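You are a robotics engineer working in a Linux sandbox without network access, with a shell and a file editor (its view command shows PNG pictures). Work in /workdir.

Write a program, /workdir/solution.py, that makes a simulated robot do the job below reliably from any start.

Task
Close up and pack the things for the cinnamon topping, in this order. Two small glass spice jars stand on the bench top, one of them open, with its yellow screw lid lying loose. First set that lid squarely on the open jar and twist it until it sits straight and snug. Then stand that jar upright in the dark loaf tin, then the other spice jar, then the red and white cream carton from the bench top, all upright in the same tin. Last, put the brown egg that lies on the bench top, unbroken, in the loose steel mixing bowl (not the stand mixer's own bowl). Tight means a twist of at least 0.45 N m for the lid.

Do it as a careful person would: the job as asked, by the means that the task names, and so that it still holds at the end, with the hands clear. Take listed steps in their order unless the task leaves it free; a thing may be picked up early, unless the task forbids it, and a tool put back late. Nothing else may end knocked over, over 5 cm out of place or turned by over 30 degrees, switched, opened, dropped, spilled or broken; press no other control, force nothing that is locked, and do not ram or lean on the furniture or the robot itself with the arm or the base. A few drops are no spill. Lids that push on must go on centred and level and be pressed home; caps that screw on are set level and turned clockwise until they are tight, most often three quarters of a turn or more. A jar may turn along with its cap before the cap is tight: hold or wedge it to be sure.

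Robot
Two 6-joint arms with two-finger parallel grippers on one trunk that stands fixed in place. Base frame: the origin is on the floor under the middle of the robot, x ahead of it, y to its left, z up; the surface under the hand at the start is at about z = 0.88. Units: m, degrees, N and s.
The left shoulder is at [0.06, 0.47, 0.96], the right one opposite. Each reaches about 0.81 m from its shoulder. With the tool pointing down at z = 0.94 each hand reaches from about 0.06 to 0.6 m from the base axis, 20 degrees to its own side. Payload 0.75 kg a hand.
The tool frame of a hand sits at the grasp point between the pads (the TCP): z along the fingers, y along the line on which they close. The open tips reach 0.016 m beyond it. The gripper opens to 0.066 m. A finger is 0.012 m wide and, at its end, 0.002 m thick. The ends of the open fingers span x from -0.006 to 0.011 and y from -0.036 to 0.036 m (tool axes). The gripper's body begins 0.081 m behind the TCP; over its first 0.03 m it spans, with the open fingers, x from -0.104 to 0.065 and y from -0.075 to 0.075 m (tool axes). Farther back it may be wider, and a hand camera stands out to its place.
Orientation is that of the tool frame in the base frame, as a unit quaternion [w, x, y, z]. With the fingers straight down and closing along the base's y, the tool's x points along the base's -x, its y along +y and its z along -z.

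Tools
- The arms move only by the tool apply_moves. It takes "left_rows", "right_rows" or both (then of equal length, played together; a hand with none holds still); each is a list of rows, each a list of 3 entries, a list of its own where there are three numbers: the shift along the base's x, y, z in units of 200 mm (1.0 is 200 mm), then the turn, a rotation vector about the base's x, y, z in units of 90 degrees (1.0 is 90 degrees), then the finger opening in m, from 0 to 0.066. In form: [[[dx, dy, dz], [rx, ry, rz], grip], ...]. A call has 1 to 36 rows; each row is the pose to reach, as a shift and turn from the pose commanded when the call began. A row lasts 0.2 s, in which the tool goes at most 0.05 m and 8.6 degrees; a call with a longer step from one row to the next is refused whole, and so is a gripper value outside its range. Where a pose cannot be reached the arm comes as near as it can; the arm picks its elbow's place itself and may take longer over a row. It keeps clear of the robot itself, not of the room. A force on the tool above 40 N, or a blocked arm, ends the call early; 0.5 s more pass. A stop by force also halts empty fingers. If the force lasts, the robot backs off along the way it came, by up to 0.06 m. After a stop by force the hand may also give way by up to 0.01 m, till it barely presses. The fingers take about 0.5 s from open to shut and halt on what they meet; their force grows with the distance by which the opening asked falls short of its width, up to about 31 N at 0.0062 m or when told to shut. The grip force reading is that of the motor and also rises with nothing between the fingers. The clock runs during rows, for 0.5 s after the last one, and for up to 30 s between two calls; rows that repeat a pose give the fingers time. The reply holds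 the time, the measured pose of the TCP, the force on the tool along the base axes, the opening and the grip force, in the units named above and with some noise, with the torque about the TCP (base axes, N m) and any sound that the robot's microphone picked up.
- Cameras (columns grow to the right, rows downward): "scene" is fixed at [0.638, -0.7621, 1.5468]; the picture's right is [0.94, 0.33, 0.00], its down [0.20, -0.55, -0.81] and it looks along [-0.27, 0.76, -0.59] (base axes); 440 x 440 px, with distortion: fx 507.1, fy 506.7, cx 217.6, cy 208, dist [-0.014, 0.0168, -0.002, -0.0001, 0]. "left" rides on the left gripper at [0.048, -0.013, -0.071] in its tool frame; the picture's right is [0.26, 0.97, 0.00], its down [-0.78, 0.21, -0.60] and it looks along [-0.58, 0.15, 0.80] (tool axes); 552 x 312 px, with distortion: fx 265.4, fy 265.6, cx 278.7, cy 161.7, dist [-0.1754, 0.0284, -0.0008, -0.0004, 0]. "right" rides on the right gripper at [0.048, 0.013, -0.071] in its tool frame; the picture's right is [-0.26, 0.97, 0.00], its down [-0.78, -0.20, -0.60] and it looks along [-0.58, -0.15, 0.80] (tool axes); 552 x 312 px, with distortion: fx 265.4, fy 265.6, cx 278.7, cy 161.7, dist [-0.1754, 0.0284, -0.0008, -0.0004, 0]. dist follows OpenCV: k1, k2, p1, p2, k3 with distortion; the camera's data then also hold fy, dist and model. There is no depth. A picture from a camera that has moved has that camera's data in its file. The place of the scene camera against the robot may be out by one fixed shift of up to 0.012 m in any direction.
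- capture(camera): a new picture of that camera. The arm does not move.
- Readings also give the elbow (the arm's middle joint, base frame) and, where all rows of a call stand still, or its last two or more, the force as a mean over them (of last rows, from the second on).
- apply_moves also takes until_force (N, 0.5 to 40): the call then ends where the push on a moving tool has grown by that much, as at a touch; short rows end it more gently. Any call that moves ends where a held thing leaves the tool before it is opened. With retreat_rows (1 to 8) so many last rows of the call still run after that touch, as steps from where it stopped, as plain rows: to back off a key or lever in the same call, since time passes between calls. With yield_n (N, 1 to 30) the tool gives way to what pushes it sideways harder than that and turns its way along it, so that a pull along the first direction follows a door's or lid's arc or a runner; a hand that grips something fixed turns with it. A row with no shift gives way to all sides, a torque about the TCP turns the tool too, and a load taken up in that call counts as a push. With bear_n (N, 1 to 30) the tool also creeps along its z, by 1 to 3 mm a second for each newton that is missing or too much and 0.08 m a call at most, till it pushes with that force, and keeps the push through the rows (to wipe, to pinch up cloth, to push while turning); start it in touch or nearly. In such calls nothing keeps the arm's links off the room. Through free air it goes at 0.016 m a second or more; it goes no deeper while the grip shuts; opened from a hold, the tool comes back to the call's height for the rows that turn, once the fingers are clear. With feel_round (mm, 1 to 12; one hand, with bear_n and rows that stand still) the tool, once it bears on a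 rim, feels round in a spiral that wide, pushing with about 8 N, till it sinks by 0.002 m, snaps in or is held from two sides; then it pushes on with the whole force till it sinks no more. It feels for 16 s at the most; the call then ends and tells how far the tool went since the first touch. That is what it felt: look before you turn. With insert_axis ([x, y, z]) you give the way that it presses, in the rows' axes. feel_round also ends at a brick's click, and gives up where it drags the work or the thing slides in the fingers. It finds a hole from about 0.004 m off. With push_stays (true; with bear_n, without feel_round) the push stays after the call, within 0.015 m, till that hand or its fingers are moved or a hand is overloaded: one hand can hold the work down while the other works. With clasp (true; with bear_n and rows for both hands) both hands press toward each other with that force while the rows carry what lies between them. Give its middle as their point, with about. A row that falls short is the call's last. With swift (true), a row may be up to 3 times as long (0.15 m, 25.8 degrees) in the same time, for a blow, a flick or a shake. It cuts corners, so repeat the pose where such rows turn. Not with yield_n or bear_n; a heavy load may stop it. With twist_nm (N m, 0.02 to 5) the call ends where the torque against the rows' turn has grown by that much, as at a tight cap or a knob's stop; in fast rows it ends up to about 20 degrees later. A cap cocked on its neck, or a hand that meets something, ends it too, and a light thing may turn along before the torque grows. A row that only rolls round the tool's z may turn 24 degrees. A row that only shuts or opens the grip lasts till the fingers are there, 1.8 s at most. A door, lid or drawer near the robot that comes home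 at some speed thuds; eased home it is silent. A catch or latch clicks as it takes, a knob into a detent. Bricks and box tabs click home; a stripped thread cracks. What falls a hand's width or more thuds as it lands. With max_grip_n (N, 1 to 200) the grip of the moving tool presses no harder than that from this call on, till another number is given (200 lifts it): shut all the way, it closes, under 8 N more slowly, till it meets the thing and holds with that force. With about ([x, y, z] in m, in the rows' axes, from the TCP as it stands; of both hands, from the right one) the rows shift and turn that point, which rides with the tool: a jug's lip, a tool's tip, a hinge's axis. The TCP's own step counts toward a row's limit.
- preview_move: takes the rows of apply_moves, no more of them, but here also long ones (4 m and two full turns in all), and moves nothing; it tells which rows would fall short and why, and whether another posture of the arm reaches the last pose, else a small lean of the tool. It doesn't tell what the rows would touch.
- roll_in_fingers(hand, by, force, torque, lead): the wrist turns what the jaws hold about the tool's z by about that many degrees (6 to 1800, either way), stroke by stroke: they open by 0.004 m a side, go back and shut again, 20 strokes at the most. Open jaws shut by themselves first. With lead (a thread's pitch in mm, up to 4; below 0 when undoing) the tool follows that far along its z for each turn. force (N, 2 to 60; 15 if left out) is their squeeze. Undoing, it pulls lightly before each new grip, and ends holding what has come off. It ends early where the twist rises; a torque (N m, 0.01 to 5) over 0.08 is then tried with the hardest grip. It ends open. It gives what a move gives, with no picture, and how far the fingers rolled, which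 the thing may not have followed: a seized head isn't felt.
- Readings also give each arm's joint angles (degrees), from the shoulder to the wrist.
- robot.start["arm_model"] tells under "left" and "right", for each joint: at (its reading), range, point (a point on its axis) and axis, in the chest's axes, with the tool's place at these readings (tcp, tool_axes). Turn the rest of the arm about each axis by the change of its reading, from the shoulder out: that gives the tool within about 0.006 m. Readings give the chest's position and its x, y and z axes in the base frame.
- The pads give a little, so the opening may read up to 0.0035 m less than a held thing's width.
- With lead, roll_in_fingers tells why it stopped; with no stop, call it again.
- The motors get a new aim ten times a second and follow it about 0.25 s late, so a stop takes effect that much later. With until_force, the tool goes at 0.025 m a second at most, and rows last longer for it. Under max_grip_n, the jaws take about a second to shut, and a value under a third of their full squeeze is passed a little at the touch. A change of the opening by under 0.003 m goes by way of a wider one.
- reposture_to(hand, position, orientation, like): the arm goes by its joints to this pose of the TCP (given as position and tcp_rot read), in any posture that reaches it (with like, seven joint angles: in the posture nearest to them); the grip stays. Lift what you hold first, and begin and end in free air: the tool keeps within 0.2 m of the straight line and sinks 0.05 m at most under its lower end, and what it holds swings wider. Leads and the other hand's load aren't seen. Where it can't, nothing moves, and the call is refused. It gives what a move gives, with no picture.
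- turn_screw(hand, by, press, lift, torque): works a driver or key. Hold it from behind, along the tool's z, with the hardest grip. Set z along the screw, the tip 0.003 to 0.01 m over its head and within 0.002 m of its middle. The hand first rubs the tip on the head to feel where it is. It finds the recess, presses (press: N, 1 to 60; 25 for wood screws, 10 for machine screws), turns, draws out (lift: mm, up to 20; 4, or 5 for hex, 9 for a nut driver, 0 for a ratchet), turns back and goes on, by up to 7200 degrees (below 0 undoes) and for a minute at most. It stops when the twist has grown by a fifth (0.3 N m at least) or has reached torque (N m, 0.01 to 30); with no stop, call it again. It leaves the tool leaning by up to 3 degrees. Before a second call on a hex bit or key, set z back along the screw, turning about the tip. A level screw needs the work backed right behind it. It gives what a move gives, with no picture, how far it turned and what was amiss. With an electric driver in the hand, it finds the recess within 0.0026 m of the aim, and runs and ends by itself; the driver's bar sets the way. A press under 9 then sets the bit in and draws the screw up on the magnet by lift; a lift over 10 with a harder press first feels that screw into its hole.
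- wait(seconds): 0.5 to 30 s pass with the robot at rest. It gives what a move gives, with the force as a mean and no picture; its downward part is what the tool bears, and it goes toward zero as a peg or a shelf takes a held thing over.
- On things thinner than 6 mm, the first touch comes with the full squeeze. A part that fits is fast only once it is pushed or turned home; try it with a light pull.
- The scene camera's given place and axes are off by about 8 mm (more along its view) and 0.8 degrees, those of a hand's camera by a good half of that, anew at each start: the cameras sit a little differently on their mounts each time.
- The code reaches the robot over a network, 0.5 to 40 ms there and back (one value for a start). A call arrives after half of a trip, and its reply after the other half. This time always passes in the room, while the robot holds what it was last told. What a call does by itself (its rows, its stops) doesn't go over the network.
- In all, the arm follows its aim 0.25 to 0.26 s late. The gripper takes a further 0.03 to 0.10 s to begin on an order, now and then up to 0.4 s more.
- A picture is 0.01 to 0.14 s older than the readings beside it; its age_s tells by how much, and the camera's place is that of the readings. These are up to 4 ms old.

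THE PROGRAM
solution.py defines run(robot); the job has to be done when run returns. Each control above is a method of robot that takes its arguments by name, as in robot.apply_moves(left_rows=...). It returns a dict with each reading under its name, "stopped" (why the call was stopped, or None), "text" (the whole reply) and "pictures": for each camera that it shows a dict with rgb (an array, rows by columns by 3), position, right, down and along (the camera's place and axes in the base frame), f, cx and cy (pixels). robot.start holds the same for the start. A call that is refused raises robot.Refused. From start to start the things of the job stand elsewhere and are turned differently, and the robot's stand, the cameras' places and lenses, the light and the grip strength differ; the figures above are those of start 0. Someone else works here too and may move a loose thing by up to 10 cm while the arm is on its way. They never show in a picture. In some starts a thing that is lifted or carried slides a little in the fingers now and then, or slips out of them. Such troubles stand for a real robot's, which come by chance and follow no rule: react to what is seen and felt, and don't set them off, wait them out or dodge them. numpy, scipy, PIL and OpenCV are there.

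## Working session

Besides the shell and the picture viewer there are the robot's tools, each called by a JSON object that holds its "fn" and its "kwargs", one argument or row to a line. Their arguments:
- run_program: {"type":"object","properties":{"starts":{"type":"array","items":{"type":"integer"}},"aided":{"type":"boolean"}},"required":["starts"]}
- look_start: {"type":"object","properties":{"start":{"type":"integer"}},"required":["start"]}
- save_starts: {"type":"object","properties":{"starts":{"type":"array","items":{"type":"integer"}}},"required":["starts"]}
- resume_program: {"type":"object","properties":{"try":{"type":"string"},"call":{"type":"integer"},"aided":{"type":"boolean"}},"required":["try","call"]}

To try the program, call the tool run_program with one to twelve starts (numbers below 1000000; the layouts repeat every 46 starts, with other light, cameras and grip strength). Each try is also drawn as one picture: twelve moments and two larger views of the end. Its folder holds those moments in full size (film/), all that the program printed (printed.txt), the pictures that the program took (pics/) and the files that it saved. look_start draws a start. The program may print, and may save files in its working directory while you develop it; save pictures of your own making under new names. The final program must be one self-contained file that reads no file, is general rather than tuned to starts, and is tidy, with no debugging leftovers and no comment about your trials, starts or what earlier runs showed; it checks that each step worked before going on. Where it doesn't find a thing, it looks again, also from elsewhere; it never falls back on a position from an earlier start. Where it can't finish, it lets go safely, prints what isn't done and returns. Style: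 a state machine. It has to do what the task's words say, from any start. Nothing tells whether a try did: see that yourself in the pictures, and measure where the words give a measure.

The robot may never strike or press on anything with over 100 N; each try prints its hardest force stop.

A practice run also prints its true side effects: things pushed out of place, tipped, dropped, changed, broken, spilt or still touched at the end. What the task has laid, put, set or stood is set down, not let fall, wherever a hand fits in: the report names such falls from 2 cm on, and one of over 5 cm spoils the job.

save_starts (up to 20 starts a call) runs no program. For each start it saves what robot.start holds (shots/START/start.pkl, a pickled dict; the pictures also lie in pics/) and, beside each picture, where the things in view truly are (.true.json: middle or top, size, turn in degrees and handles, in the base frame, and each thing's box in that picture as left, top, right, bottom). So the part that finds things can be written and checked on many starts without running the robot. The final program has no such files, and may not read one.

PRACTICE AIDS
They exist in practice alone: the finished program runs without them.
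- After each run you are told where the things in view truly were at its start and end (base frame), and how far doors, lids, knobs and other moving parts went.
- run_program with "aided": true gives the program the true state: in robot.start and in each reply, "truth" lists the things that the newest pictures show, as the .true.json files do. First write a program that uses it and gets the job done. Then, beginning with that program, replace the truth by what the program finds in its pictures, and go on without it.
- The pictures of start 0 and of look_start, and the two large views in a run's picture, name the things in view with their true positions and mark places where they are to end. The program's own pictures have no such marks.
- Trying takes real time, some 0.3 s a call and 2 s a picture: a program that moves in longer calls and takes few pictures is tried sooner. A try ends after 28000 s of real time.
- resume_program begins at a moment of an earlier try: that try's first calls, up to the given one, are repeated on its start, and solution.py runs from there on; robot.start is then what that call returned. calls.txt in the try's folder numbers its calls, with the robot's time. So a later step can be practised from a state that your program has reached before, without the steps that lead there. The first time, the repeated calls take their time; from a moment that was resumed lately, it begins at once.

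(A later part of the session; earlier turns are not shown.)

```bash
cd /workdir && cat src/p5_hand.py src/p3_shapes.py; cat dev/t59.py; cat dev/t46.py; cat dev/notes.py; cat dev/spy.py
```

```text
# ---------------------------------------------------------------------------------------------
# Moving a hand
# ---------------------------------------------------------------------------------------------

# To raise an arm, the elbow goes a little with the shoulder: their friction, if opposed, reads as a large force.
RISE = np.array([0.0, -1.0, -0.05, 0.0, 0.0, 0.0])


class Setback(Exception):
    """A step did not work as planned."""


class Hand:
    """One arm. Its soft joints sag under their own weight and stick within a dead band of their
    command, so every command leads the wanted angles by just that much."""

    COMPLIANCE = np.radians([0.0, 3.3, 1.55, 0.0, 0.0, 0.0])
    FRICTION = np.radians([0.14, 0.42, 0.2, 0.1, 0.15, 0.12])

    def __init__(self, robot, name, readings):
        self.robot, self.name, self.readings = robot, name, readings
        self.arm = Arm(name, robot.start)
        self.grip, self.load, self.grasp, self.aloft = OPEN, None, None, False
        self.aim = self.read_angles() - self.give(self.read_angles())[0]

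    def read_angles(self):
        return np.radians(self.readings[self.name + "_joint angles"])[Arm.JOINTS]

    def angles(self):
        return self.arm.inverse(self.pose(), self.read_angles(), strict=False)

    def pose(self):
        return self.arm.correction(self.read_angles()) @ read_tool(self.readings, self.name)

    def width(self):
        return self.readings[self.name + "_width"]

    def look(self):
        picture = self.robot.capture(camera=self.name)["pictures"][self.name]
        return View(picture, self.arm, self.read_angles(), self.width())

    def give(self, angles):
        """The sag and the dead band of each joint."""
        tool, axes, points = self.arm.chain(angles)
        weight_centre = 0.21 * points[2] + 0.36 * points[4] + 0.43 * apply(tool, [0.0, 0.0, -0.1])
        sag = self.COMPLIANCE * (axes * np.cross(UP, weight_centre - points)).sum(1)
        return sag, self.FRICTION + 0.52 * np.abs(sag)

    def play(self, aims, **options):
        """Command these joint angles one after another. Returns why the hand stopped, if it did."""
        poses = [self.arm.forward(self.aim)]
        for aim in aims:
            poses += between(poses[-1], self.arm.forward(aim), 0.045, 8.0)
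        for first in range(0, len(poses) - 1, 36):
            steps = [difference(pose, poses[first]) for pose in poses[first + 1:first + 37]]
            rows = [[list(shift / 0.2), list(rotation / (np.pi / 2)), self.grip] for shift, rotation in steps]
            self.readings.update(self.robot.apply_moves(**{self.name + "_rows": rows}, **options))
            if self.readings["stopped"]:
                self.aim = self.read_angles()
                return self.readings["stopped"]
        self.aim = aims[-1]
        return None

    def follow(self, path, free=True, **options):
        """Run along a path of true joint angles that begins at the present ones."""
        path = path - self.arm.errors[:6]
        sag, band = self.give(path[0])
        lead, aims = np.clip((self.aim - path[0] + sag) / band, -1, 1), []
        for before, angles in zip(path, path[1:]):
            sag, band = self.give(angles)
            lead = np.clip(lead + (angles - before) / np.radians(0.05), -1, 1)
            aims.append(angles - sag + band * lead)
        stop = self.play(aims + aims[-1:] * 2, **options)
        if free and not stop:
            self.aim = self.aim + self.angles() - self.arm.errors[:6] - path[-1]
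        return stop

    def relax(self):
        """Take the command back to where the arm stands, so that it pushes on nothing."""
        angles = self.angles() - self.arm.errors[:6]
        self.play([angles - self.give(angles)[0]])

    def joint_path(self, goals, step=0.03, step_degrees=6.0, start=None):
        """Joint angles along straight lines through the goals; None if the arm cannot follow them."""
        path = [self.angles() if start is None else start]
        pose = self.arm.forward(path[0])
        for goal in goals:
            for pose in between(pose, goal, step, step_degrees):
                angles = self.arm.inverse(pose, path[-1])
                if angles is None or np.abs(angles - path[-1])[3:].max() > 0.7:
                    return None
                path.append(angles)

    def move(self, *goals, step=0.03, step_degrees=6.0, **options):
        path = self.joint_path(goals, step, step_degrees)
        if path is None:
            raise Setback(f"the {self.name} arm cannot reach a pose")
        self.run(path, **options)

    def run(self, path, **options):
        if self.follow(path, **options):
            raise Setback(f"the {self.name} arm was stopped: {self.readings['stopped']}")

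    def dip(self, level, **options):
        """Bring the tool to a level by an arc about the shoulder, which works even at full stretch."""
        angles, arm = self.angles(), self.pose()[:3, 3] - self.arm.shoulder
        rise = level - self.pose()[2, 3]
        self.run(np.linspace(angles, angles + rise / norm(arm[:2]) * RISE, int(abs(rise) / 0.012) + 3), **options)

    def settle(self, goal, tolerance, tries=2):
        """Correct the pose until it is within the tolerance."""
        for _ in range(tries):
            shift, rotation = difference(goal, self.pose())
            if norm(shift) < tolerance and norm(rotation) < 10 * tolerance:
                break
            self.move(goal)

    def approach(self, goal, way, tolerance):
        """Go along a way to a pose, the last bit by itself, and settle there. Returns whether the way was free."""
        def still_to_go():
            return difference(goal, self.pose())[0] @ way

        if still_to_go() > 0.025:
            self.move(shifted(goal, -0.012 * way), step=0.012)
        for limit in (0.025, 0.008, 0.006, 0.006):
            if still_to_go() > limit:
                return False
            self.settle(goal, tolerance, 1)
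        return True

    def set_grip(self, opening, **options):
        self.grip = opening
        return self.play([self.aim] * 2, **options)


# ---------------------------------------------------------------------------------------------
# The shapes of the things, each standing on the origin of its own frame
# ---------------------------------------------------------------------------------------------

FLOOR = 0.004  # the bottom of a vessel, over the bench
SEAT = 0.089  # the lower rim of a lid that sits loose on the open jar, over the jar's foot


def lathe(profile, half_x=0.0, half_y=0.0):
    """Points of a body: a profile of (radius, height) swept round a rectangle, or round a point."""
    rings = [ring(radius, height, 32) @ turn(UP * np.pi / 32).T for radius, height in profile]
    return np.concatenate([points + np.sign(points) * [half_x, half_y, 0.0] for points in rings])


class Part:
    """A convex piece whose outline shows between two heights, or a rim that shows all round."""

    def __init__(self, points, colour=None, heights=(-1.0, 1.0), rim=False):
        self.points, self.colour, self.heights, self.rim = points, colour, heights, rim


class Shape:
    """What a thing looks like (parts), a spot to find it by (mark: colour, height, radius), the scores that
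    its outline may get by chance (in one place, anywhere), and the room it takes: a profile round a
    rectangle with these half sides, solid or a thin wall."""

    def __init__(self, parts, profile, half=(0.0, 0.0), hollow=False, mark=None, symmetry=0, chance=(0.41, 0.48)):
        self.parts, self.profile, self.half = parts, np.array(profile), np.array(half)
        self.hollow, self.mark, self.symmetry = hollow, mark, symmetry
        self.chance, self.chance_anywhere = chance
        self.points = np.concatenate([part.points for part in parts])
        self.height = self.points[:, 2].max()
        self.middle = UP * self.height / 2
        levels = np.linspace(0.0, self.height, int(self.height / 0.016) + 2)
        radii = np.interp(levels, self.profile[:, 1], self.profile[:, 0])
        skin = lathe(zip(radii, levels), *half)[::2]
        self.skin = np.c_[skin, np.zeros(len(skin))]

    def rests(self):
        """The ways in which the thing may come to rest: as it should, or, if it is tall, with its top along x."""
        lying = make_pose([-self.height / 2, 0.0, self.points[:, 0].max()], turn([0.0, np.pi / 2, 0.0]))
        return [np.eye(4), lying] if self.height > 0.08 and not self.hollow else [np.eye(4)]

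    def distance(self, points):
        """From points, given in the thing's own frame, to its surface; below zero inside it."""
        beyond = np.abs(points[..., :2]) - self.half
        radius = norm(np.maximum(beyond, 0.0)) + np.minimum(beyond.max(-1), 0.0)
        if not self.hollow:
            beyond = np.stack([radius - self.profile[:, 0].max(),
                               np.abs(points[..., 2] - self.height / 2) - self.height / 2], -1)
            return norm(np.maximum(beyond, 0.0)) + np.minimum(beyond.max(-1), 0.0)
        offsets = np.stack([radius, points[..., 2]], -1)[..., None, :] - self.profile[:-1]
        sides = np.diff(self.profile, axis=0)
        along = np.clip((offsets * sides).sum(-1) / (sides ** 2).sum(-1), 0.0, 1.0)
        return norm(offsets - along[..., None] * sides).min(-1) - 0.002


def lid_part(height):
    return Part(lathe([(0.0192, height), (0.0192, height + 0.017), (0.0182, height + 0.018)]), "yellow")


def egg_points():
    """The egg lies along x with its pointed end a little down."""
    angles = np.linspace(0.1, np.pi - 0.1, 13)
    standing = lathe(zip(0.021 * np.sin(angles) * (1 - 0.15 * np.cos(angles)), 0.0285 * np.cos(angles)))
    return standing[:, [2, 0, 1]] @ turn([0.0, 0.14, 0.0]).T + 0.0195 * UP


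JAR_BODY = Part(lathe([(0.014, 0.0), (0.0217, 0.008), (0.0217, 0.074)]), heights=(-1.0, 0.072))
JAR_NECK = Part(lathe([(0.0165, 0.082), (0.0165, 0.0995)]), heights=(0.084, 1.0))
TIN_CORE = (0.106, 0.046)
TIN_PROFILE = [(-0.046, 0.002), (-0.001, 0.002), (0.013, 0.068), (0.018, 0.068)]
BOWL_PROFILE = [(0.0, 0.002), (0.038, 0.002), (0.059, 0.019), (0.076, 0.044), (0.086, 0.072),
                (0.09, 0.093), (0.094, 0.093)]

LID = Shape([lid_part(0.0)], [(0.0195, 0.0)], mark=("yellow", 0.012, 0.018), chance=(0.28, 0.43))
OPEN_JAR = Shape([JAR_BODY, JAR_NECK], [(0.0215, 0.0)], mark=("brown", 0.063, 0.018))
LIDDED_JAR = Shape([JAR_BODY, lid_part(0.088)], [(0.0215, 0.0)], mark=("yellow", 0.1, 0.018))
JAR = Shape([JAR_BODY, lid_part(0.085)], [(0.0215, 0.0)], mark=("yellow", 0.097, 0.018))
CARTON = Shape([Part(lathe([(0.001, 0.0), (0.001, 0.1225)], 0.0257, 0.0257)),
                Part(lathe([(0.013, 0.1265), (0.013, 0.136)]), "yellow")],
               [(0.0015, 0.0)], (0.027, 0.027), mark=("red", 0.12, 0.03), symmetry=90)
EGG = Shape([Part(egg_points(), "brown")], [(0.0215, 0.0)], (0.007, 0.0), mark=("brown", 0.02, 0.02),
            symmetry=360, chance=(0.28, 0.37))
TIN = Shape([Part(lathe([(0.0195, 0.067)], *TIN_CORE), rim=True), Part(lathe([(0.0115, 0.069)], *TIN_CORE), rim=True),
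             Part(lathe([(0.001, 0.0), (0.0195, 0.067)], *TIN_CORE), heights=(-1.0, 0.06))],
            TIN_PROFILE, TIN_CORE, hollow=True, symmetry=180, chance=(0.53, 0.57))
BOWL = Shape([Part(lathe([(0.096, 0.094)]), rim=True), Part(lathe([(0.0885, 0.0905)]), rim=True),
              Part(lathe(BOWL_PROFILE[1:-1]), heights=(-1.0, 0.085))], BOWL_PROFILE, hollow=True)


class Thing:
    """A shape at a pose, with the score of the fit by which it was seen there."""

    def __init__(self, shape, pose, score=0.0):
        self.shape, self.pose, self.score = shape, pose, score

    def middle(self):
        return apply(self.pose, self.shape.middle)

    def foot(self):
        return apply(self.pose, self.shape.points)[:, 2].min()

    def top(self):
        return apply(self.pose, self.shape.points)[:, 2].max()

    def distance(self, points):
        return self.shape.distance((points - self.pose[:3, 3]) @ self.pose[:3, :3])

    def upright(self):
        return self.pose[2, 2] > 0.95

    def holds(self, other):
        """Whether this is a vessel with the other thing in it."""
        x, y, z = np.abs((other.middle() - self.pose[:3, 3]) @ self.pose[:3, :3])
        beyond = norm(np.maximum([x, y] - self.shape.half, 0.0))
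        return self.shape.hollow and beyond < 0.7 * self.shape.profile[-1, 0] and z < other.shape.height / 2 + 0.04
from notes import *
V=Lazy(sys.argv[1]); D=V.D; c=int(sys.argv[2]); v=V[c]
n=[n for n in D['notes'] if n['call']==c and n['kind']=='load'][0]; T=things_of(n); th=T.pop(n['name']); tool=v.tool; x,y,z=tool[:3,:3].T
moves = np.r_[np.c_[[0.004 * x, 0.003 * y, 0.005 * z], np.zeros((3, 3))], [np.r_[0.0, 0.0, 0.0, 0.1 * y]]]
ims=[]
for s in np.arange(0,.07,.009):
    f=fit(Thing(th.shape,shifted(th.pose,-s*UP)),[v],moves,list(T.values()),(1,.5,.2,.08)); im=bgr(v).copy()
    C=contour(v,f,v.hidden(f,list(T.values())))
    for part,P,p,nn in C: draw(im,v,P)
    print(round(s,3),f.pose[:3,3].round(4),round(f.score,2),[len(c[1]) for c in C]); ims.append(label(cv2.resize(im,None,fx=.7,fy=.7),f'{s:.3f} {f.score:.2f}'))
cv2.imwrite('/workdir/m1.png',mont(ims,4))
"""in-hand checks: wide fit, and likeness of two pictures of the held thing"""
from notes import *
import _all
def likeness(a,b,mask):
    def detail(v):
        c=v.channels/(cv2.GaussianBlur(v.channels[...,0],(0,0),8)+25)[...,None]
        return (cv2.GaussianBlur(c,(0,0),3)-cv2.GaussianBlur(c,(0,0),8))[mask].ravel()
    x,y=detail(a),detail(b); return x@y/(norm(x)*norm(y)+1e-9)
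out=[]
for d in sorted(glob.glob('/workdir/runs/02[1-7]_start*')):
    run=d.split('/')[-1]
    if not os.path.exists(d+'/log.pkl'): continue
    V=Lazy(run); D=V.D; prev=None
    for n in D['notes']:
        if n['kind']=='sight': prev=None
        if n['kind']!='load': continue
        v=V[n['views'][0]]; th=Thing(getattr(_all,n['shape']),n['pose'])
        if prev and prev[0]['name']==n['name']:
            p,pv,pt=prev; P=apply(pt.pose,pt.shape.points); P=P[(P-pv.position)@pv.pose[:3,2]>.01]
            mask=pv.outline(P)&~pv.fingers
            out.append((run,n['call'],n['name'],likeness(pv,v,mask),n['score'],mask.sum()))
        prev=(n,v,th)
    pickle.dump(out,open('like.pkl','wb'))
for name in ('open jar','other jar','carton','lid','egg'):
    L=[o for o in out if o[2]==name]; print(name,len(L),np.percentile([o[3] for o in L],[0,5,20,50]).round(2),[(o[0],o[1],round(float(o[3]),2)) for o in sorted(L,key=lambda o:o[3])[:5]])
"""notes.py RUN [filter ...]: crops of the fits in a run. filter: name or call or lo-hi or 'low'"""
from lib import *
import _all
def open_run(run):
    run=glob.glob(f'/workdir/runs/{run}*')[0].split('/')[-1] if not os.path.exists(f'/workdir/runs/{run}') else run
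    D,arms,V=load(run,calib=False)
    if D['notes']:
        for h,e in D['notes'][-1]['errors'].items(): arms[h].errors=e
        for v in V: v.update(); v.fingers=v.finger_mask(4)
    return D,arms,{v.call:v for v in V}
def things_of(n): return {k:Thing(getattr(_all,s),p.copy(),sc) for k,(s,p,sc) in n['things'].items()}
if __name__=='__main__':
    D,arms,V=open_run(sys.argv[1]); ims=[]; fl=sys.argv[2:]
    names=[f for f in fl if not f[0].isdigit() and f!='low']; rng=[tuple(map(int,(f+'-'+f).split('-')[:2])) for f in fl if f[0].isdigit()]
    for n in D['notes']:
        if names and n['name'].replace(' ','') not in names: continue
        if rng and not any(lo<=n['call']<=hi for lo,hi in rng): continue
        if 'low' in fl and n['score']>.45: continue
        T=things_of(n); th=Thing(getattr(_all,n['shape']),n['pose']); oth=[t for k,t in T.items() if k!=n['name']]
        vs=sorted([V[c] for c in n['views'] if V[c].may_show(th)],key=lambda v:norm(v.position-th.middle()))[:3]
        for v in vs: ims.append(label(crop(v,th,oth,230,1.5),f"{n['call']}/{v.call}{v.arm.name[0]} {n['kind'][0]} {n['name']} {n['score']:.2f}"))
    print(len(ims)); cv2.imwrite('/workdir/m1.png',mont(ims[:35],7))
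class Lazy(dict):
    def __init__(s,run):
        run=run if os.path.exists(f'/workdir/runs/{run}') else glob.glob(f'/workdir/runs/{run}*')[0].split('/')[-1]
        s.D=D=pickle.load(open(f'/workdir/runs/{run}/log.pkl','rb')); s.arms={h:Arm(h,D['start']) for h in HANDS}; rd=dict(D['start']); s.R=[]
        for n,kw,r,st in D['calls']:
            if n!='capture' and 'time' in r: rd={**rd,**r}
            s.R.append(rd)
        for h,e in D['notes'][-1]['errors'].items(): s.arms[h].errors=e
    def __missing__(s,c):
        n,kw,r,st=s.D['calls'][c-1]; h=kw['camera']; p=dict(r['pictures'][h]); p['rgb']=cv2.imdecode(p['rgb'],1); rd=s.R[c-1]
        v=View(p,s.arms[h],np.radians(rd[h+'_joint angles'])[Arm.JOINTS],rd[h+'_width']); v.call=c; v.truth=r.get('truth')
        o='left' if h=='right' else 'right'; tool=s.arms[o].correction(np.radians(rd[o+'_joint angles'])[Arm.JOINTS])@read_tool(rd,o)
        v.other_hand=[carried(tool,sp) for sp in (finger_spheres(rd[o+'_width']),BODY_SPHERES)]
        if len(s)>40: s.clear()
        s[c]=v; return v


# ======== development spy (not part of the final program) ========
import time as _time
_NAMES={id(v):k for k,v in list(globals().items()) if isinstance(v,Shape)}
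def _snap(job): return {n:(_NAMES[id(t.shape)],t.pose.copy(),float(t.score)) for n,t in job.things.items()}
def _fmt(t): return f"{t.pose[:3,3].round(4)} tilt{np.degrees(np.arccos(np.clip(t.pose[2,2],-1,1))):.0f} s{t.score:.2f}"
_last=[None]; _fit=fit
def fit(*a,**k):
    _last[0]=_fit(*a,**k); return _last[0]
_look=Hand.look
def _lk(self):
    v=_look(self); v.call=len(REC.calls); _truth(); return v
Hand.look=_lk
_TR={}
def _truth():
    for t in REC.truth or []:
        if 'centre' not in t or t['name'] not in ('lid','spice jar','single cream carton','egg','loaf tin','steel mixing bowl'): continue
        c=np.array(t['centre']+[t.get('tilt',0)/1000]); L=_TR.setdefault(t['name']+str(t['size'][0]),[])
        if not L or min(norm(c-o) for o in L)>.0025:
            if len(REC.calls)>50: log('      truth',t['name'],t['centre'],t.get('yaw'),t.get('tilt'))
            L.append(c)
def _wrap(cls,n,after=None,before=None):
    f=getattr(cls,n)
    def g(self,*a,**k):
        b=before(self,*a,**k) if before else None
        r=f(self,*a,**k)
        if after: after(self,r,b,*a,**k)
        return r
    g.__name__=n; setattr(cls,n,g)
def _note(job,kind,name,views,thing):
    REC.notes.append(dict(kind=kind,name=name,call=len(REC.calls),views=[v.call for v in views],shape=_NAMES[id(thing.shape)],pose=thing.pose.copy(),score=float(thing.score),things=_snap(job),bench=job.room.bench,edge=job.room.edge,errors={h.name:h.arm.errors for h in job.hands}))
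def _state(n):
    def b(self):
        log('==',n,self.errand.name if self.errand else '',f'real {_time.time()-_T0:.0f}s')
        if n=='pick':
            t=self.transfer; a=self.things[self.errand.name].pose@t.grasp
            log('   plan',t.hand.name,f'cost {t.cost:.1f} lean {np.degrees(np.arccos(np.clip(-a[2,2],-1,1))):.0f} h {t.grasp[2,3]:.3f} q',np.degrees(t.hand.arm.postures(a)[0]).round(0),'goal',None if t.goal is None else t.goal[:3,3])
        if n=='choose': REC.saves[len(REC.calls)]=_save(self)
        if n=='choose' and 'survey' not in _TR:
            _TR['survey']=[]; log('   bench',self.room.bench,'edge',self.room.edge)
    _wrap(Job,n,before=b)
_T0=_time.time()
for _n in [n for n,f in vars(Job).items() if n in 'survey seek review choose pick carry set_down slide carry_egg hold_jar tighten release_jar recover give_up find_neck'.split()+globals().get('_MORE',[])]: _state(_n)
def _sight(self,r,b,name,views,*a,**k):
    s=_TR['sight'][0]; log('   sight',name,[v.call for v in views][-6:],'d',((s.pose-b)[:3,3]*1000).round(1),_fmt(s),'' if r else 'NOT SEEN'); _note(self,'sight',name,views,s)
_wrap(Scout,'sight',_sight,lambda self,name,*a,**k:self.things[name].pose.copy())
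def _find(self,r,b,name,views,*a,**k):
    log('   find',name,len(views),_fmt(self.things[name]) if r else 'NOT FOUND')
    if r: _note(self,'find',name,views,self.things[name])
_wrap(Scout,'find',_find)
def _refit(self,r,b,name,views,shift=0.012):
    if shift==0.007: _TR['stay']=[r]
    if shift==0.012: _TR['stay']=[]; _TR['sight']=[r]
    if shift==0.03 and _TR['stay']:
        s=_TR['stay'][0]; _note(self,'track',name,views,s)
        if name==self.errand.name or name==self.errand.destination or s.score<.45 or r.score>s.score+.08: log('   track',name,[v.call for v in views],'d',((s.pose-self.things[name].pose)[:3,3]*1000).round(0),f'{s.score:.2f} wide',((r.pose-self.things[name].pose)[:3,3]*1000).round(0),f'{r.score:.2f}')
_wrap(Scout,'refit',_refit)
_wrap(Scout,'search',before=lambda self,name,*a:log('   SEARCH',name,*a))
_wrap(Scout,'stays',lambda self,r,b,name,views,**k:(not r or k) and log('   stays',name,r,[v.call for v in views],f"{_TR['stay'][0].score:.2f}" if _TR.get('stay') else '','mark',round(float(self.marked(name,views)),2)))
def _load(self,r,b,hand,view):
    views=[view]
    d=np.linalg.inv(hand.grasp); o=np.linalg.inv(b); t=self.things[hand.load]
    log('   load',hand.load,[v.call for v in views],'w',hand.width(),'slid(tool)',((apply(d,t.shape.middle)-apply(o,t.shape.middle))*1000).round(1),np.degrees(difference(d,o)[1]).round(1),_fmt(t),'KEPT' if hand.grasp is b else '',f'sank {r*1000:.0f}'); _note(self,'load',hand.load,views,t)
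_wrap(Scout,'track_load',_load,lambda self,hand,view:hand.grasp)
def _run_(self,r,b,path,**k):
    d=difference(self.pose(),self.arm.forward(path[-1])); rd=self.readings; n=self.name
    if len(REC.calls)>50: log('     ',n[0],self.pose()[:3,3].round(4),'err',(d[0]*1000).round(1),f'{np.degrees(norm(d[1])):.1f}','F',np.array(rd[n+'_wrist_force']).round(0),'w',self.width(),'' if k.get('free',True) else 'press',r or '')
_wrap(Hand,'follow',_run_)
_wrap(Hand,'set_grip',lambda self,r,b,o,**k:log('      grip',self.name[0],o,'w',self.width(),self.readings[self.name+'_grasp_force'],self.pose()[:3,3].round(4),r or ''))
_wrap(Job,'spin',lambda self,r,b,*a,**k:log('      spin',a,'q5',np.degrees(self.turner.read_angles()[5]).round(1),self.turner.pose()[:3,3].round(4),'Tz',self.torque(),self.readings['left_wrist_torque'][2],'w',self.turner.width(),(r or '')[:40]))
_print=print
def print(*a): log('!!',*a); _print(*a)

def _save(job):
    simple={k:v for k,v in vars(job).items() if isinstance(v,(bool,int,float,type(None),np.ndarray,collections.Counter,set)) and k!='hand'}
    return _pickle.dumps(dict(simple=simple,things=_snap(job),room={k:v for k,v in vars(job.room).items() if k!='things'},readings={k:v for k,v in job.readings.items() if k.startswith(('left','right'))},
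        hands=[dict(aim=h.aim,grip=h.grip,load=h.load,grasp=h.grasp) for h in job.hands],arms=[dict(vars(h.arm)) for h in job.hands]))
_RESUME=None
_init=Job.__init__
def _init2(self,robot):
    if _RESUME:
        import base64,zlib
        S,start=_pickle.loads(zlib.decompress(base64.b64decode(_RESUME))); S=_pickle.loads(S); robot.start=start; robot.calls+=[('skip',{},{},[])]*_CALL
    _init(self,robot)
    if _RESUME:
        vars(self).update(S['simple']); vars(self.room).update(S['room']); self.readings.update(S['readings'])
        self.things.update({k:Thing(globals()[s],p,sc) for k,(s,p,sc) in S['things'].items()})
        for h,a,b in zip(self.hands,S['hands'],S['arms']): vars(h).update(a); vars(h.arm).update(b)
        self.survey=self.choose
Job.__init__=_init2
def _tight(self,r,b): log('   turned',self.turned,'tight',self.tight)
_wrap(Job,'tighten',_tight)
```

```bash
cd /workdir && cat src/p6_plan.py
```

```text
# ---------------------------------------------------------------------------------------------
# Room for the hand
# ---------------------------------------------------------------------------------------------

def finger_spheres(opening):
    """The fingers as rows of (x, y, z, radius) in the tool frame."""
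    spheres = []
    for z in (0.013, 0.004, -0.006, -0.018, -0.032, -0.048, -0.068):
        radius, low, high = (np.interp(-z, [-0.016, 0.045, 0.085], values) for values in
                             ([0.002, 0.010, 0.016], [-0.006, -0.019, -0.030], [0.008, 0.026, 0.026]))
        spheres += [(x, side * (opening / 2 + radius), z, radius)
                    for x in (low + radius, high - radius) for side in (-1, 1)]
    return np.array(spheres)


BODY_SPHERES = np.array([(x, y, -0.095, 0.015) for x in (-0.011, 0.011) for y in np.linspace(-0.061, 0.061, 6)]
                        + [(x, y, -0.104, 0.015) for x in (-0.04, -0.066, -0.092) for y in (-0.012, 0.012)]
                        + [(0.052, y, -0.075, 0.016) for y in (-0.012, 0.012)]
                        + [(0.04, 0.0, -0.105, 0.026), (-0.09, 0.0, -0.135, 0.032)]
                        + [(0.0, 0.0, z, 0.042) for z in (-0.135, -0.175, -0.215)])


def gripper_spheres(opening):
    return np.concatenate([finger_spheres(opening), BODY_SPHERES])


def carried(poses, spheres):
    """The centres of the spheres at each of the poses."""
    return spheres[:, :3] @ np.swapaxes(poses[..., :3, :3], -1, -2) + poses[..., None, :3, 3]


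def arm_body(arm, angles):
    """The spheres of the open hand and of the forearm, in the base frame."""
    tool, _, points = arm.chain(angles)
    spheres = gripper_spheres(OPEN)
    return np.r_[np.c_[carried(tool, spheres), spheres[:, 3]], np.c_[np.linspace(points[2], points[4], 7), [0.04] * 7]]


def penalty(gap, wanted):
    """The cost of a gap that is smaller than wanted; a touch is ruled out."""
    return np.where(gap < 0.002, np.inf, 10 * ramp(gap, wanted, 0.0) ** 3)


def strain(arm, tools):
    """The cost of holding the tool at each of the poses, and the joint angles there. Near full stretch the
    joints' friction alone reads as a force that stops the arm."""
    angles, spare = arm.postures(tools)
    leeway, bend = np.degrees(arm.leeway(angles)), np.degrees(angles[..., 4])
    cost = (3 * ramp(spare, 0.11, 0.005) ** 2 + 24 * ramp(spare, 0.028, 0.008) ** 2
            + 2 * ramp(leeway, 15, 0) ** 2 + 2 * ramp(bend, 28, 10) ** 2
            + 0.2 * (angles[..., 3] / 1.6) ** 2 + 0.2 * (angles[..., 5] / 1.6) ** 2)
    return np.where((spare > 0.008) & (leeway > 2) & (bend > 10), cost, np.inf), angles


class Room:
    """What is known of the bench and of the things on it."""

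    LEDGE = 0.045  # how far the robot's own ledge lies below the bench top

    def __init__(self):
        self.things, self.bench, self.edge = {}, NOMINAL_BENCH, 0.0

    def others(self, *names):
        return [thing for name, thing in self.things.items() if name not in names]

    def supposing(self, name, pose):
        """The room as it would be with a thing at another pose."""
        room = copy.copy(self)
        room.things = {**self.things, name: Thing(self.things[name].shape, pose)}
        return room

    def within(self, name):
        """The names of a thing and of what is in it."""
        vessel = self.things[name]
        return [name] + [other for other, thing in self.things.items() if other != name and vessel.holds(thing)]

    def shift(self, name, shift):
        """Move a thing along the bench, with what is in it."""
        for moved in self.within(name):
            self.things[moved] = Thing(self.things[moved].shape, shifted(self.things[moved].pose, shift * [1, 1, 0]))

    def seat(self):
        """The pose of a lid that sits loose on the open jar."""
        return self.things["open jar"].pose @ make_pose(SEAT * UP)

    def lid_on_jar(self):
        return norm(difference(self.seat(), self.things["lid"].pose)[0]) < 0.02

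    def resting(self, name):
        """A thing at the height at which it rests on the bench, in a vessel or on the jar."""
        thing = self.things[name]
        level = FLOOR * any(other.holds(thing) for other in self.others(name))
        if name == "lid" and self.lid_on_jar():
            level = SEAT
        return Thing(thing.shape, shifted(thing.pose, (self.bench + level - thing.foot()) * UP), thing.score)

    def above_bench(self, points):
        """How far points are from the bench, and from the robot's ledge that lies before and below it."""
        height = points[..., 2] - self.bench
        beside = np.hypot(np.maximum(self.edge - points[..., 0], 0.0), np.maximum(height, 0.0))
        return np.minimum(np.where(beside > 0, beside, height), height + self.LEDGE)

    def gaps(self, poses, spheres, skip=(), bench=True):
        """For each obstacle, how near the spheres come to it at each of the poses."""
        centres = carried(poses, spheres)
        distances = [thing.distance(centres) for thing in self.others(*skip)]
        distances.append(self.above_bench(centres) if bench else np.ones(centres.shape[:-1]))
        return np.array([(distance - spheres[:, 3]).min(-1) for distance in distances])

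    def crowding(self, pose_sets, spheres, skip=(), bench=True, wanted=0.02):
        """The cost of nearness to obstacles, for each series of poses that runs through the sets."""
        return penalty(np.min([self.gaps(poses, spheres, skip, bench) for poses in pose_sets], 0), wanted).sum(0)

    def exposure(self, tools):
        """The cost of taking the hand's body low over the bench, or far back, where other gear stands."""
        centres = carried(tools, BODY_SPHERES)
        low = (centres[..., 2] - BODY_SPHERES[:, 3]).min(-1) - self.bench
        back = (centres[..., 0] + BODY_SPHERES[:, 3]).max(-1) - np.maximum(self.edge + 0.26, tools[..., 0, 3] + 0.04)
        return 2 * ramp(low, 0.05, 0.02) + 3 * ramp(back, 0.0, 0.08)


# ---------------------------------------------------------------------------------------------
# Planning grasps and ways
# ---------------------------------------------------------------------------------------------

AROUND, LEANS = range(0, 360, 15), range(0, 91, 15)
HOLD_HEIGHT, HOLD_BACK = 0.042, 0.06  # where the jar is held while its lid is turned, and the way in to there
LID_HOLD = 0.017  # where the lid is gripped to be turned, over its lower rim
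TIN_SLOTS = {"open jar": -0.072, "other jar": -0.006, "carton": 0.066}  # along the tin, in the order of packing


class Grip:
    """The ways to hold a thing, each a tool pose in its frame with a cost; its width, the openings that show
    it to be held, the squeeze, and how far before the grasp the hand stops for a last look."""

    def __init__(self, options, width, widths, force=200.0, stand_off=0.075):
        self.poses, self.costs = (np.array(column) for column in zip(*options))
        self.width, self.widths, self.force, self.stand_off = width, widths, force, stand_off
        self.before, self.after = min(width + 0.022, OPEN), min(width + 0.014, OPEN)

    def fits(self, width):
        return self.widths[0] <= width <= self.widths[1]


def side_grasps(heights, headings, leans):
    return [(make_pose(height * UP, tool_axes(heading, lean, roll)), 25 * (height - heights[0]) + (lean / 50) ** 2)
            for height in heights for heading in headings for lean in leans for roll in (0, 180)
            if lean or not roll]


def lying_jar_grasps():
    """From above, also off the jar's middle, so that a finger rolls it away from what it lies against."""
    return [(make_pose([-0.003, side, height], tool_axes(0, lean, roll)), 4 + 80 * abs(height - 0.05) + 400 * abs(side))
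            for height in (0.025, 0.04, 0.055, 0.07, 0.09) for side in (-0.015, -0.008, 0.0, 0.008, 0.015)
            for lean in (75, 90, 105) for roll in (0, 180)]


def lid_grasps():
    return [(backed(make_pose(0.013 * UP, tool_axes(heading, lean)), 0.009), 0.8 * lean)
            for heading in AROUND for lean in (0, 20, 35)]


def egg_grasps():
    return [(make_pose([-0.003, 0.0, 0.0255 - 0.00005 * lean], tool_axes(side + skew, lean, roll)),
             (skew / 22) ** 2 + (lean / 25) ** 2)
            for side in (0, 180) for skew in range(-60, 61, 10) for lean in (0, 12, 24, 36, 48) for roll in (0, 180)]


def rim_grasps():
    return [(make_pose(0.089 * toward(place) + 0.088 * UP,
                       tool_axes(place + 180, slope, roll) @ turn([0.0, np.radians(lean), 0.0])),
             ((slope - 14) / 10) ** 2 + (lean / 35) ** 2)
            for place in AROUND for slope in (14, 20, 26) for roll in (-90, 90) for lean in range(-45, 46, 15)]


JAR_GRIP = Grip(side_grasps((0.055, 0.068), AROUND, LEANS[:5]) + lying_jar_grasps(), 0.041, (0.026, 0.046))
GRIPS = {OPEN_JAR: JAR_GRIP, LIDDED_JAR: JAR_GRIP, JAR: JAR_GRIP,
         LID: Grip(lid_grasps(), 0.0375, (0.03, 0.042), stand_off=0.06),
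         CARTON: Grip(side_grasps((0.078, 0.092, 0.105), range(0, 360, 90), LEANS), 0.054, (0.046, 0.062),
                      stand_off=0.1),
         EGG: Grip(egg_grasps(), 0.043, (0.032, 0.058), force=10.0, stand_off=0.07),
         BOWL: Grip(rim_grasps(), 0.008, (0.0, 0.02), force=12.0, stand_off=0.05)}


class Transfer:
    """A hand, its grasp in the thing's frame, the pose that the thing is to get, and the tool's way there."""

    def __init__(self, cost, hand, grasp, goal=None, way=None):
        self.cost, self.hand, self.grasp, self.goal, self.way = cost, hand, grasp, goal, way


def at_level(pose, level):
    return shifted(pose, (level - pose[2, 3]) * UP)


def pick_costs(room, hand, name):
    """The cost of each way for the hand to pick the thing."""
    thing = room.things[name]
    grip = GRIPS[thing.shape]
    tools = thing.pose @ grip.poses
    costs = grip.costs + strain(hand.arm, tools)[0] + 0.3 * strain(hand.arm, backed(tools, grip.stand_off))[0]
    costs[tools[:, 2, 2] > -0.45] = np.inf
    near = np.isfinite(costs)
    way_in = [backed(tools[near], share * grip.stand_off) for share in (0.0, 0.3, 0.6, 1.0)]
    own_gap = (thing.distance(carried(way_in[0], BODY_SPHERES)) - BODY_SPHERES[:, 3]).min(-1)
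    costs[near] += (room.crowding(way_in, gripper_spheres(grip.before), [name]) + penalty(own_gap, 0.02)
                    + room.exposure(way_in[0]))
    return costs


def place_costs(room, hand, name, tools):
    """The cost of letting go at each of the poses, many of which may be alike, and the joint angles there.
    The room has the thing at one of its goals. Beside a low thing the fingertips may touch the bench."""
    _, first, inverse = np.unique(np.round(tools, 4).reshape(len(tools), 16) + 0.0, True, True, axis=0)
    tools = tools[first]
    costs, angles = strain(hand.arm, tools)
    costs += 0.5 * strain(hand.arm, shifted(tools, (0.086 if name in room.within("tin") else 0.02) * UP))[0]
    near = np.isfinite(costs)
    shape = room.things[name].shape
    way_out = [shifted(tools[near], rise * UP) for rise in (0.006 if shape.height < 0.05 else 0.0, 0.025)]
    spheres = gripper_spheres(GRIPS[shape].after)
    skip = [name, "open jar"] if name == "lid" and room.lid_on_jar() else [name]
    costs[near] += room.crowding(way_out, spheres, skip) + room.exposure(way_out[0])
    return costs[inverse.ravel()], angles[inverse.ravel()]


def loaded_spheres(shape, grasp):
    """The gripper and the thing that it holds."""
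    load = np.c_[apply(np.linalg.inv(grasp), shape.skin[:, :3]), shape.skin[:, 3]]
    return np.concatenate([gripper_spheres(GRIPS[shape].width), load])


def carrying_way(room, hand, name, grasp, start, end, angles):
    """The lowest way, straight or round a corner, from over the start to over the end; None if there is none."""
    shape = room.things[name].shape
    spheres = loaded_spheres(shape, grasp)
    middle = make_pose(end[:3, 3], turn(difference(end, start)[1] / 2) @ start[:3, :3])
    corners = [[]] + [[shifted(middle, (start - end)[:3, 3] * axis)] for axis in np.eye(3)[:2]]
    for rise in (0.0,) if shape.hollow else (0.016, 0.034, 0.06, 0.086, 0.1, 0.12, 0.155, 0.19):
        level = max(start[2, 3], end[2, 3] + rise, start[2, 3] + rise - (room.things[name].foot() - room.bench))
        for corner in corners:
            way = [at_level(pose, level) for pose in (start, *corner, end)]
            across = np.array([pose for leg in zip(way, way[1:]) for pose in between(*leg, 0.015, 8.0)])
            if room.gaps(across, spheres, room.within(name), not shape.hollow).min() > 0.011:
                return way if hand.joint_path([*way, end], start=angles) is not None else None
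    return None


def plan_transfer(room, hands, name, goals, goal_costs, grasp=None):
    """The cheapest way to get the thing to one of the goals, by any grasp or by the one it is held in."""
    thing, afterward, plans = room.things[name], room.supposing(name, goals[0]), []
    for hand in hands:
        grasps = GRIPS[thing.shape].poses if grasp is None else grasp[None]
        picks = pick_costs(room, hand, name) if grasp is None else np.zeros(1)
        used, aimed = np.nonzero(np.isfinite(picks[:, None] + goal_costs))
        if not len(used):
            continue
        starts, ends = thing.pose @ grasps[used], goals[aimed] @ grasps[used]
        before, (places, after) = hand.arm.postures(starts)[0], place_costs(afterward, hand, name, ends)
        costs = (picks[used] + goal_costs[aimed] + places + 0.4 * (after - before)[:, 5] ** 2
                 + 8 * norm(ends[:, :3, 3] - starts[:, :3, 3]))
        tries = collections.Counter()
        for k in np.argsort(costs)[:np.isfinite(costs).sum()][:2000]:
            place = tuple(goals[aimed[k], :3, 3])
            if tries[place] < 8:
                way = carrying_way(room, hand, name, grasps[used[k]], starts[k], ends[k], before[k])
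                tries[place] += 8 if way else 1
                if way:
                    stretch = ramp(hand.arm.postures(way[0])[1], 0.02, Arm.SLACK)
                    cost = costs[k] + 40 * (way[-1][2, 3] - ends[k, 2, 3]) + 5 * stretch
                    plans.append(Transfer(cost, hand, grasps[used[k]], goals[aimed[k]], way))
    return min(plans, key=lambda plan: plan.cost, default=None)


def standing_goals(room, name, places, costs, yaw=0.0, count=4, skip=()):
    """Upright poses of the thing, turned in every way, at the cheapest of the places where it has room."""
    skin = room.things[name].shape.skin
    goals = make_pose(np.asarray(places)[:, None], np.array([yawed(yaw + step) for step in AROUND]))
    costs = np.asarray(costs)[:, None] + room.crowding([goals], skin[skin[:, 2] > 0.012], [name, *skip], False)
    best = np.argsort(costs.min(1))[:count]
    return goals[best].reshape(-1, 4, 4), costs[best].ravel()


def tin_goals(room, name):
    """Places in the tin. They are filled from the end that lies to the right and far from the robot."""
    tin = room.things["tin"].pose
    along = tin[:3, 0] * np.sign(tin[:3, 0] @ [-0.5, 1.0, 0.0])
    steps = np.arange(-0.078, 0.079, 0.006)
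    costs = np.minimum(np.abs(steps - TIN_SLOTS[name]), 0.04) * 150
    return standing_goals(room, name, tin[:3, 3] + steps[:, None] * along + FLOOR * UP, costs, bearing(along))


def hold_options(room, holder, places):
    """For each place of the open jar, the cheapest level grasp from off the bench's edge, and its cost."""
    axes = np.array([tool_axes(heading, 90) for heading in range(-50, -9, 5)])
    tools = make_pose(places[:, None] + HOLD_HEIGHT * UP, axes)
    way_in = [backed(tools, distance) for distance in (0.0, 0.03, HOLD_BACK)]
    costs = (strain(holder.arm, tools.reshape(-1, 4, 4))[0].reshape(len(places), -1)
             + room.crowding(way_in, gripper_spheres(OPEN), ["open jar", "lid"]))
    return tools[np.arange(len(places)), costs.argmin(1)], costs.min(1)


def capping_costs(room, holder, turner, places):
    """How well the jar can be held and its lid be turned at each of the places."""
    spare = turner.arm.postures(make_pose(places + 0.125 * UP, tool_axes(0, 0)))[1]
    return (hold_options(room, holder, places)[1] + np.where(spare > 0.01, 8 * ramp(spare, 0.1, 0.01) ** 2, np.inf)
            + 6 * ramp(places[:, 0] - room.edge, 0.04, 0.02))


def capping_goals(room, holder, turner):
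    """Places for the open jar at the bench's edge, beside which its lid can still be picked."""
    places = np.array([[room.edge + depth, y, room.bench]
                       for depth in (0.036, 0.044) for y in np.arange(-0.3, 0.05, 0.015)])
    costs = capping_costs(room, holder, turner, places)
    if "lid" in room.things:
        lid_costs = [pick_costs(room.supposing("open jar", make_pose(place)), turner, "lid").min() for place in places]
        costs += 6 * ramp(norm(places - room.things["lid"].pose[:3, 3]), 0.11, 0.05) ** 2 + np.minimum(lid_costs, 50)
    return standing_goals(room, "open jar", places, costs, count=6)


def bench_goals(room, hands, name, near):
    """Free places on the front of the bench, near a point; all of them once the thing is in the hand. What
    cannot be stood there is laid down with its top toward a shoulder, since it can then be set upright."""
    thing = room.things[name]
    places = np.array([[room.edge + depth, y, room.bench]
                       for depth in (0.05, 0.08, 0.11) for y in np.arange(-0.39, 0.4, 0.03)])
    away, held = 10 * norm((places - near)[:, :2]), name in [hand.load for hand in hands]
    pointless = 20 * (thing.upright() and not held) * (norm((places - thing.middle())[:, :2]) < 0.035)
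    goals, costs = standing_goals(room, name, places, away + pointless, count=len(places) if held else 8)
    for hand, rest in itertools.product(hands, [] if thing.upright() else thing.shape.rests()[1:]):
        ways = [hand.arm.shoulder - place for place in places]
        lying = np.array([make_pose(place, yawed(bearing(way))) @ rest for place, way in zip(places, ways)])
        extra = (25 + away + 50 * np.maximum(norm(ways) - 0.4, 0.0) + 10 * (places[:, 0] < room.edge + 0.06)
                 + room.crowding([lying], thing.shape.skin, [name], False, 0.06))
        best = np.argsort(extra)[:4]
        goals, costs = np.r_[goals, lying[best]], np.r_[costs, extra[best]]
    return goals, costs


def bowl_goals(room, places, costs):
    """The bowl slid to those of the places where it has room."""
    bowl = room.things["bowl"]
    goals = make_pose(places, bowl.pose[:3, :3])
    return goals, costs + room.crowding([goals], bowl.shape.skin, room.within("bowl"), False)


def bowl_near_goals(room, hand):
    """Places for the bowl where the hand reaches its bottom, and beside which it can still pick the egg."""
    place = room.things["bowl"].pose[:3, 3]
    places = np.array([place + step * toward(bearing(hand.arm.shoulder - place) + side)
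                       for step in np.arange(0.015, 0.18, 0.015) for side in (-40, -20, 0, 20, 40)])
    too_far = np.maximum(norm((places - hand.arm.shoulder)[:, :2]) - 0.625, 0.0)
    goals, costs = bowl_goals(room, places, 400 * too_far + 40 * norm(places - place))
    best = np.argsort(costs)[:20]
    egg_costs = [pick_costs(room.supposing("bowl", goal), hand, "egg").min() for goal in goals[best]]
    return goals[best], costs[best] + egg_costs


def plan_egg_release(room, hand, egg_in_tool, bowl):
    """The cheapest tool pose at which the egg is at the bottom of the bowl, or nearly: (pose, drop, cost)."""
    heading = bearing(bowl.pose[:3, 3] - hand.arm.shoulder)
    axes = np.array([tool_axes(heading + side, lean, roll) for side in (-15, 0, 15) for lean in range(0, 49, 3)
                     for roll in (-165, -150, -20, 0, 20, 150, 165)])
    spots = np.array([(nearer, drop) for nearer in (0.0, 0.008, 0.016) for drop in (0.0, 0.005, 0.01, 0.015, 0.03)])
    middles = bowl.pose[:3, 3] - spots[:, :1] * toward(heading) + (FLOOR + 0.0215 + spots[:, 1:]) * UP
    tools = make_pose(middles[:, None] - axes @ egg_in_tool, axes).reshape(-1, 4, 4)
    drops = np.repeat(spots[:, 1], len(axes))
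    costs, angles = strain(hand.arm, tools)
    costs += 400 * drops + 0.15 * np.abs(angles[:, 5] - hand.angles()[5])
    near, spheres = np.isfinite(costs), gripper_spheres(GRIPS[EGG].after)
    costs[near] += penalty((bowl.distance(carried(tools[near], spheres)) - spheres[:, 3]).min(-1), 0.012)
    best = costs.argmin()
    return tools[best], drops[best], costs[best]


def viewpoints(room, hand, target):
    """Up to three poses, from different sides, at which the hand's camera has a target in plain view."""
    poses, heading = [], bearing(target - hand.arm.shoulder)
    for side in (-45, 0, 45):
        tools = np.array([make_pose(at_level(make_pose(target), room.bench + 0.33)[:3, 3]
                                    - 0.3 * np.tan(np.radians(lean + 21)) * toward(heading + side),
                                    tool_axes(heading + side, lean)) @ make_pose(-hand.arm.mount[:3, 3])
                          for lean in (-10, 0, 10, 20, 30)])
        costs = strain(hand.arm, tools)[0] + np.arange(5) * 0.5 + np.where(tools[:, 0, 3] < 0.17, np.inf, 0.0)
        if np.isfinite(costs.min()):
            poses.append(tools[costs.argmin()])
    return poses


def lookout(hand, target):
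    """A pose, out of the way on the hand's own side, at which its camera faces a target."""
    side = np.sign(hand.arm.shoulder[1])
    place = np.array([0.27, side * 0.38, 1.17])
    heading = bearing(target - [0.12, side * 0.42, 0.0])
    lean = np.degrees(np.arctan2((target - place) @ toward(heading) + 0.07, place[2] + 0.05 - target[2])) - 21
    return make_pose(place, tool_axes(heading, np.clip(lean, 0.0, 45.0)))


def plan_swing(room, hand, goal, spheres, other_hand, skip=()):
    """A path of joint angles to a pose: the arm rises from its shoulder, swings across and sinks again."""
    def lifted(angles, height):
        while angles[1] > hand.arm.limits[1, 0] + 0.05:
            if (carried(hand.arm.forward(angles), spheres)[:, 2] - spheres[:, 3]).min() > room.bench + height:
                break
            angles = angles + 0.02 * RISE
        return angles

    def leg(one, other):
        return np.linspace(one, other, int(np.abs((other - one) * [2, 2, 2, 1, 1, 1]).max() / 0.12) + 2)

    start, (end, spare) = hand.angles(), hand.arm.postures(goal)
    if spare < Arm.SLACK or hand.arm.leeway(end) < 0:
        return None
    other_body = arm_body(other_hand.arm, other_hand.angles())
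    for height in (0.15, 0.2, 0.25):
        across = leg(lifted(start, height), lifted(end, height))
        path = np.concatenate([leg(start, across[0]), across[1:], leg(across[-1], end)[1:]])
        gaps = room.gaps(np.array([hand.arm.forward(angles) for angles in across]), spheres, skip)
        bodies = np.array([arm_body(hand.arm, angles) for angles in path])
        apart = (norm(bodies[:, :, None, :3] - other_body[:, :3]) - bodies[:, :, 3:] - other_body[:, 3]).min((1, 2))
        if gaps.min() > 0.02 and gaps[-1].min() > 0.07 and apart.min() > min(0.02, apart[0] - 0.002):
            return path
    return None
```

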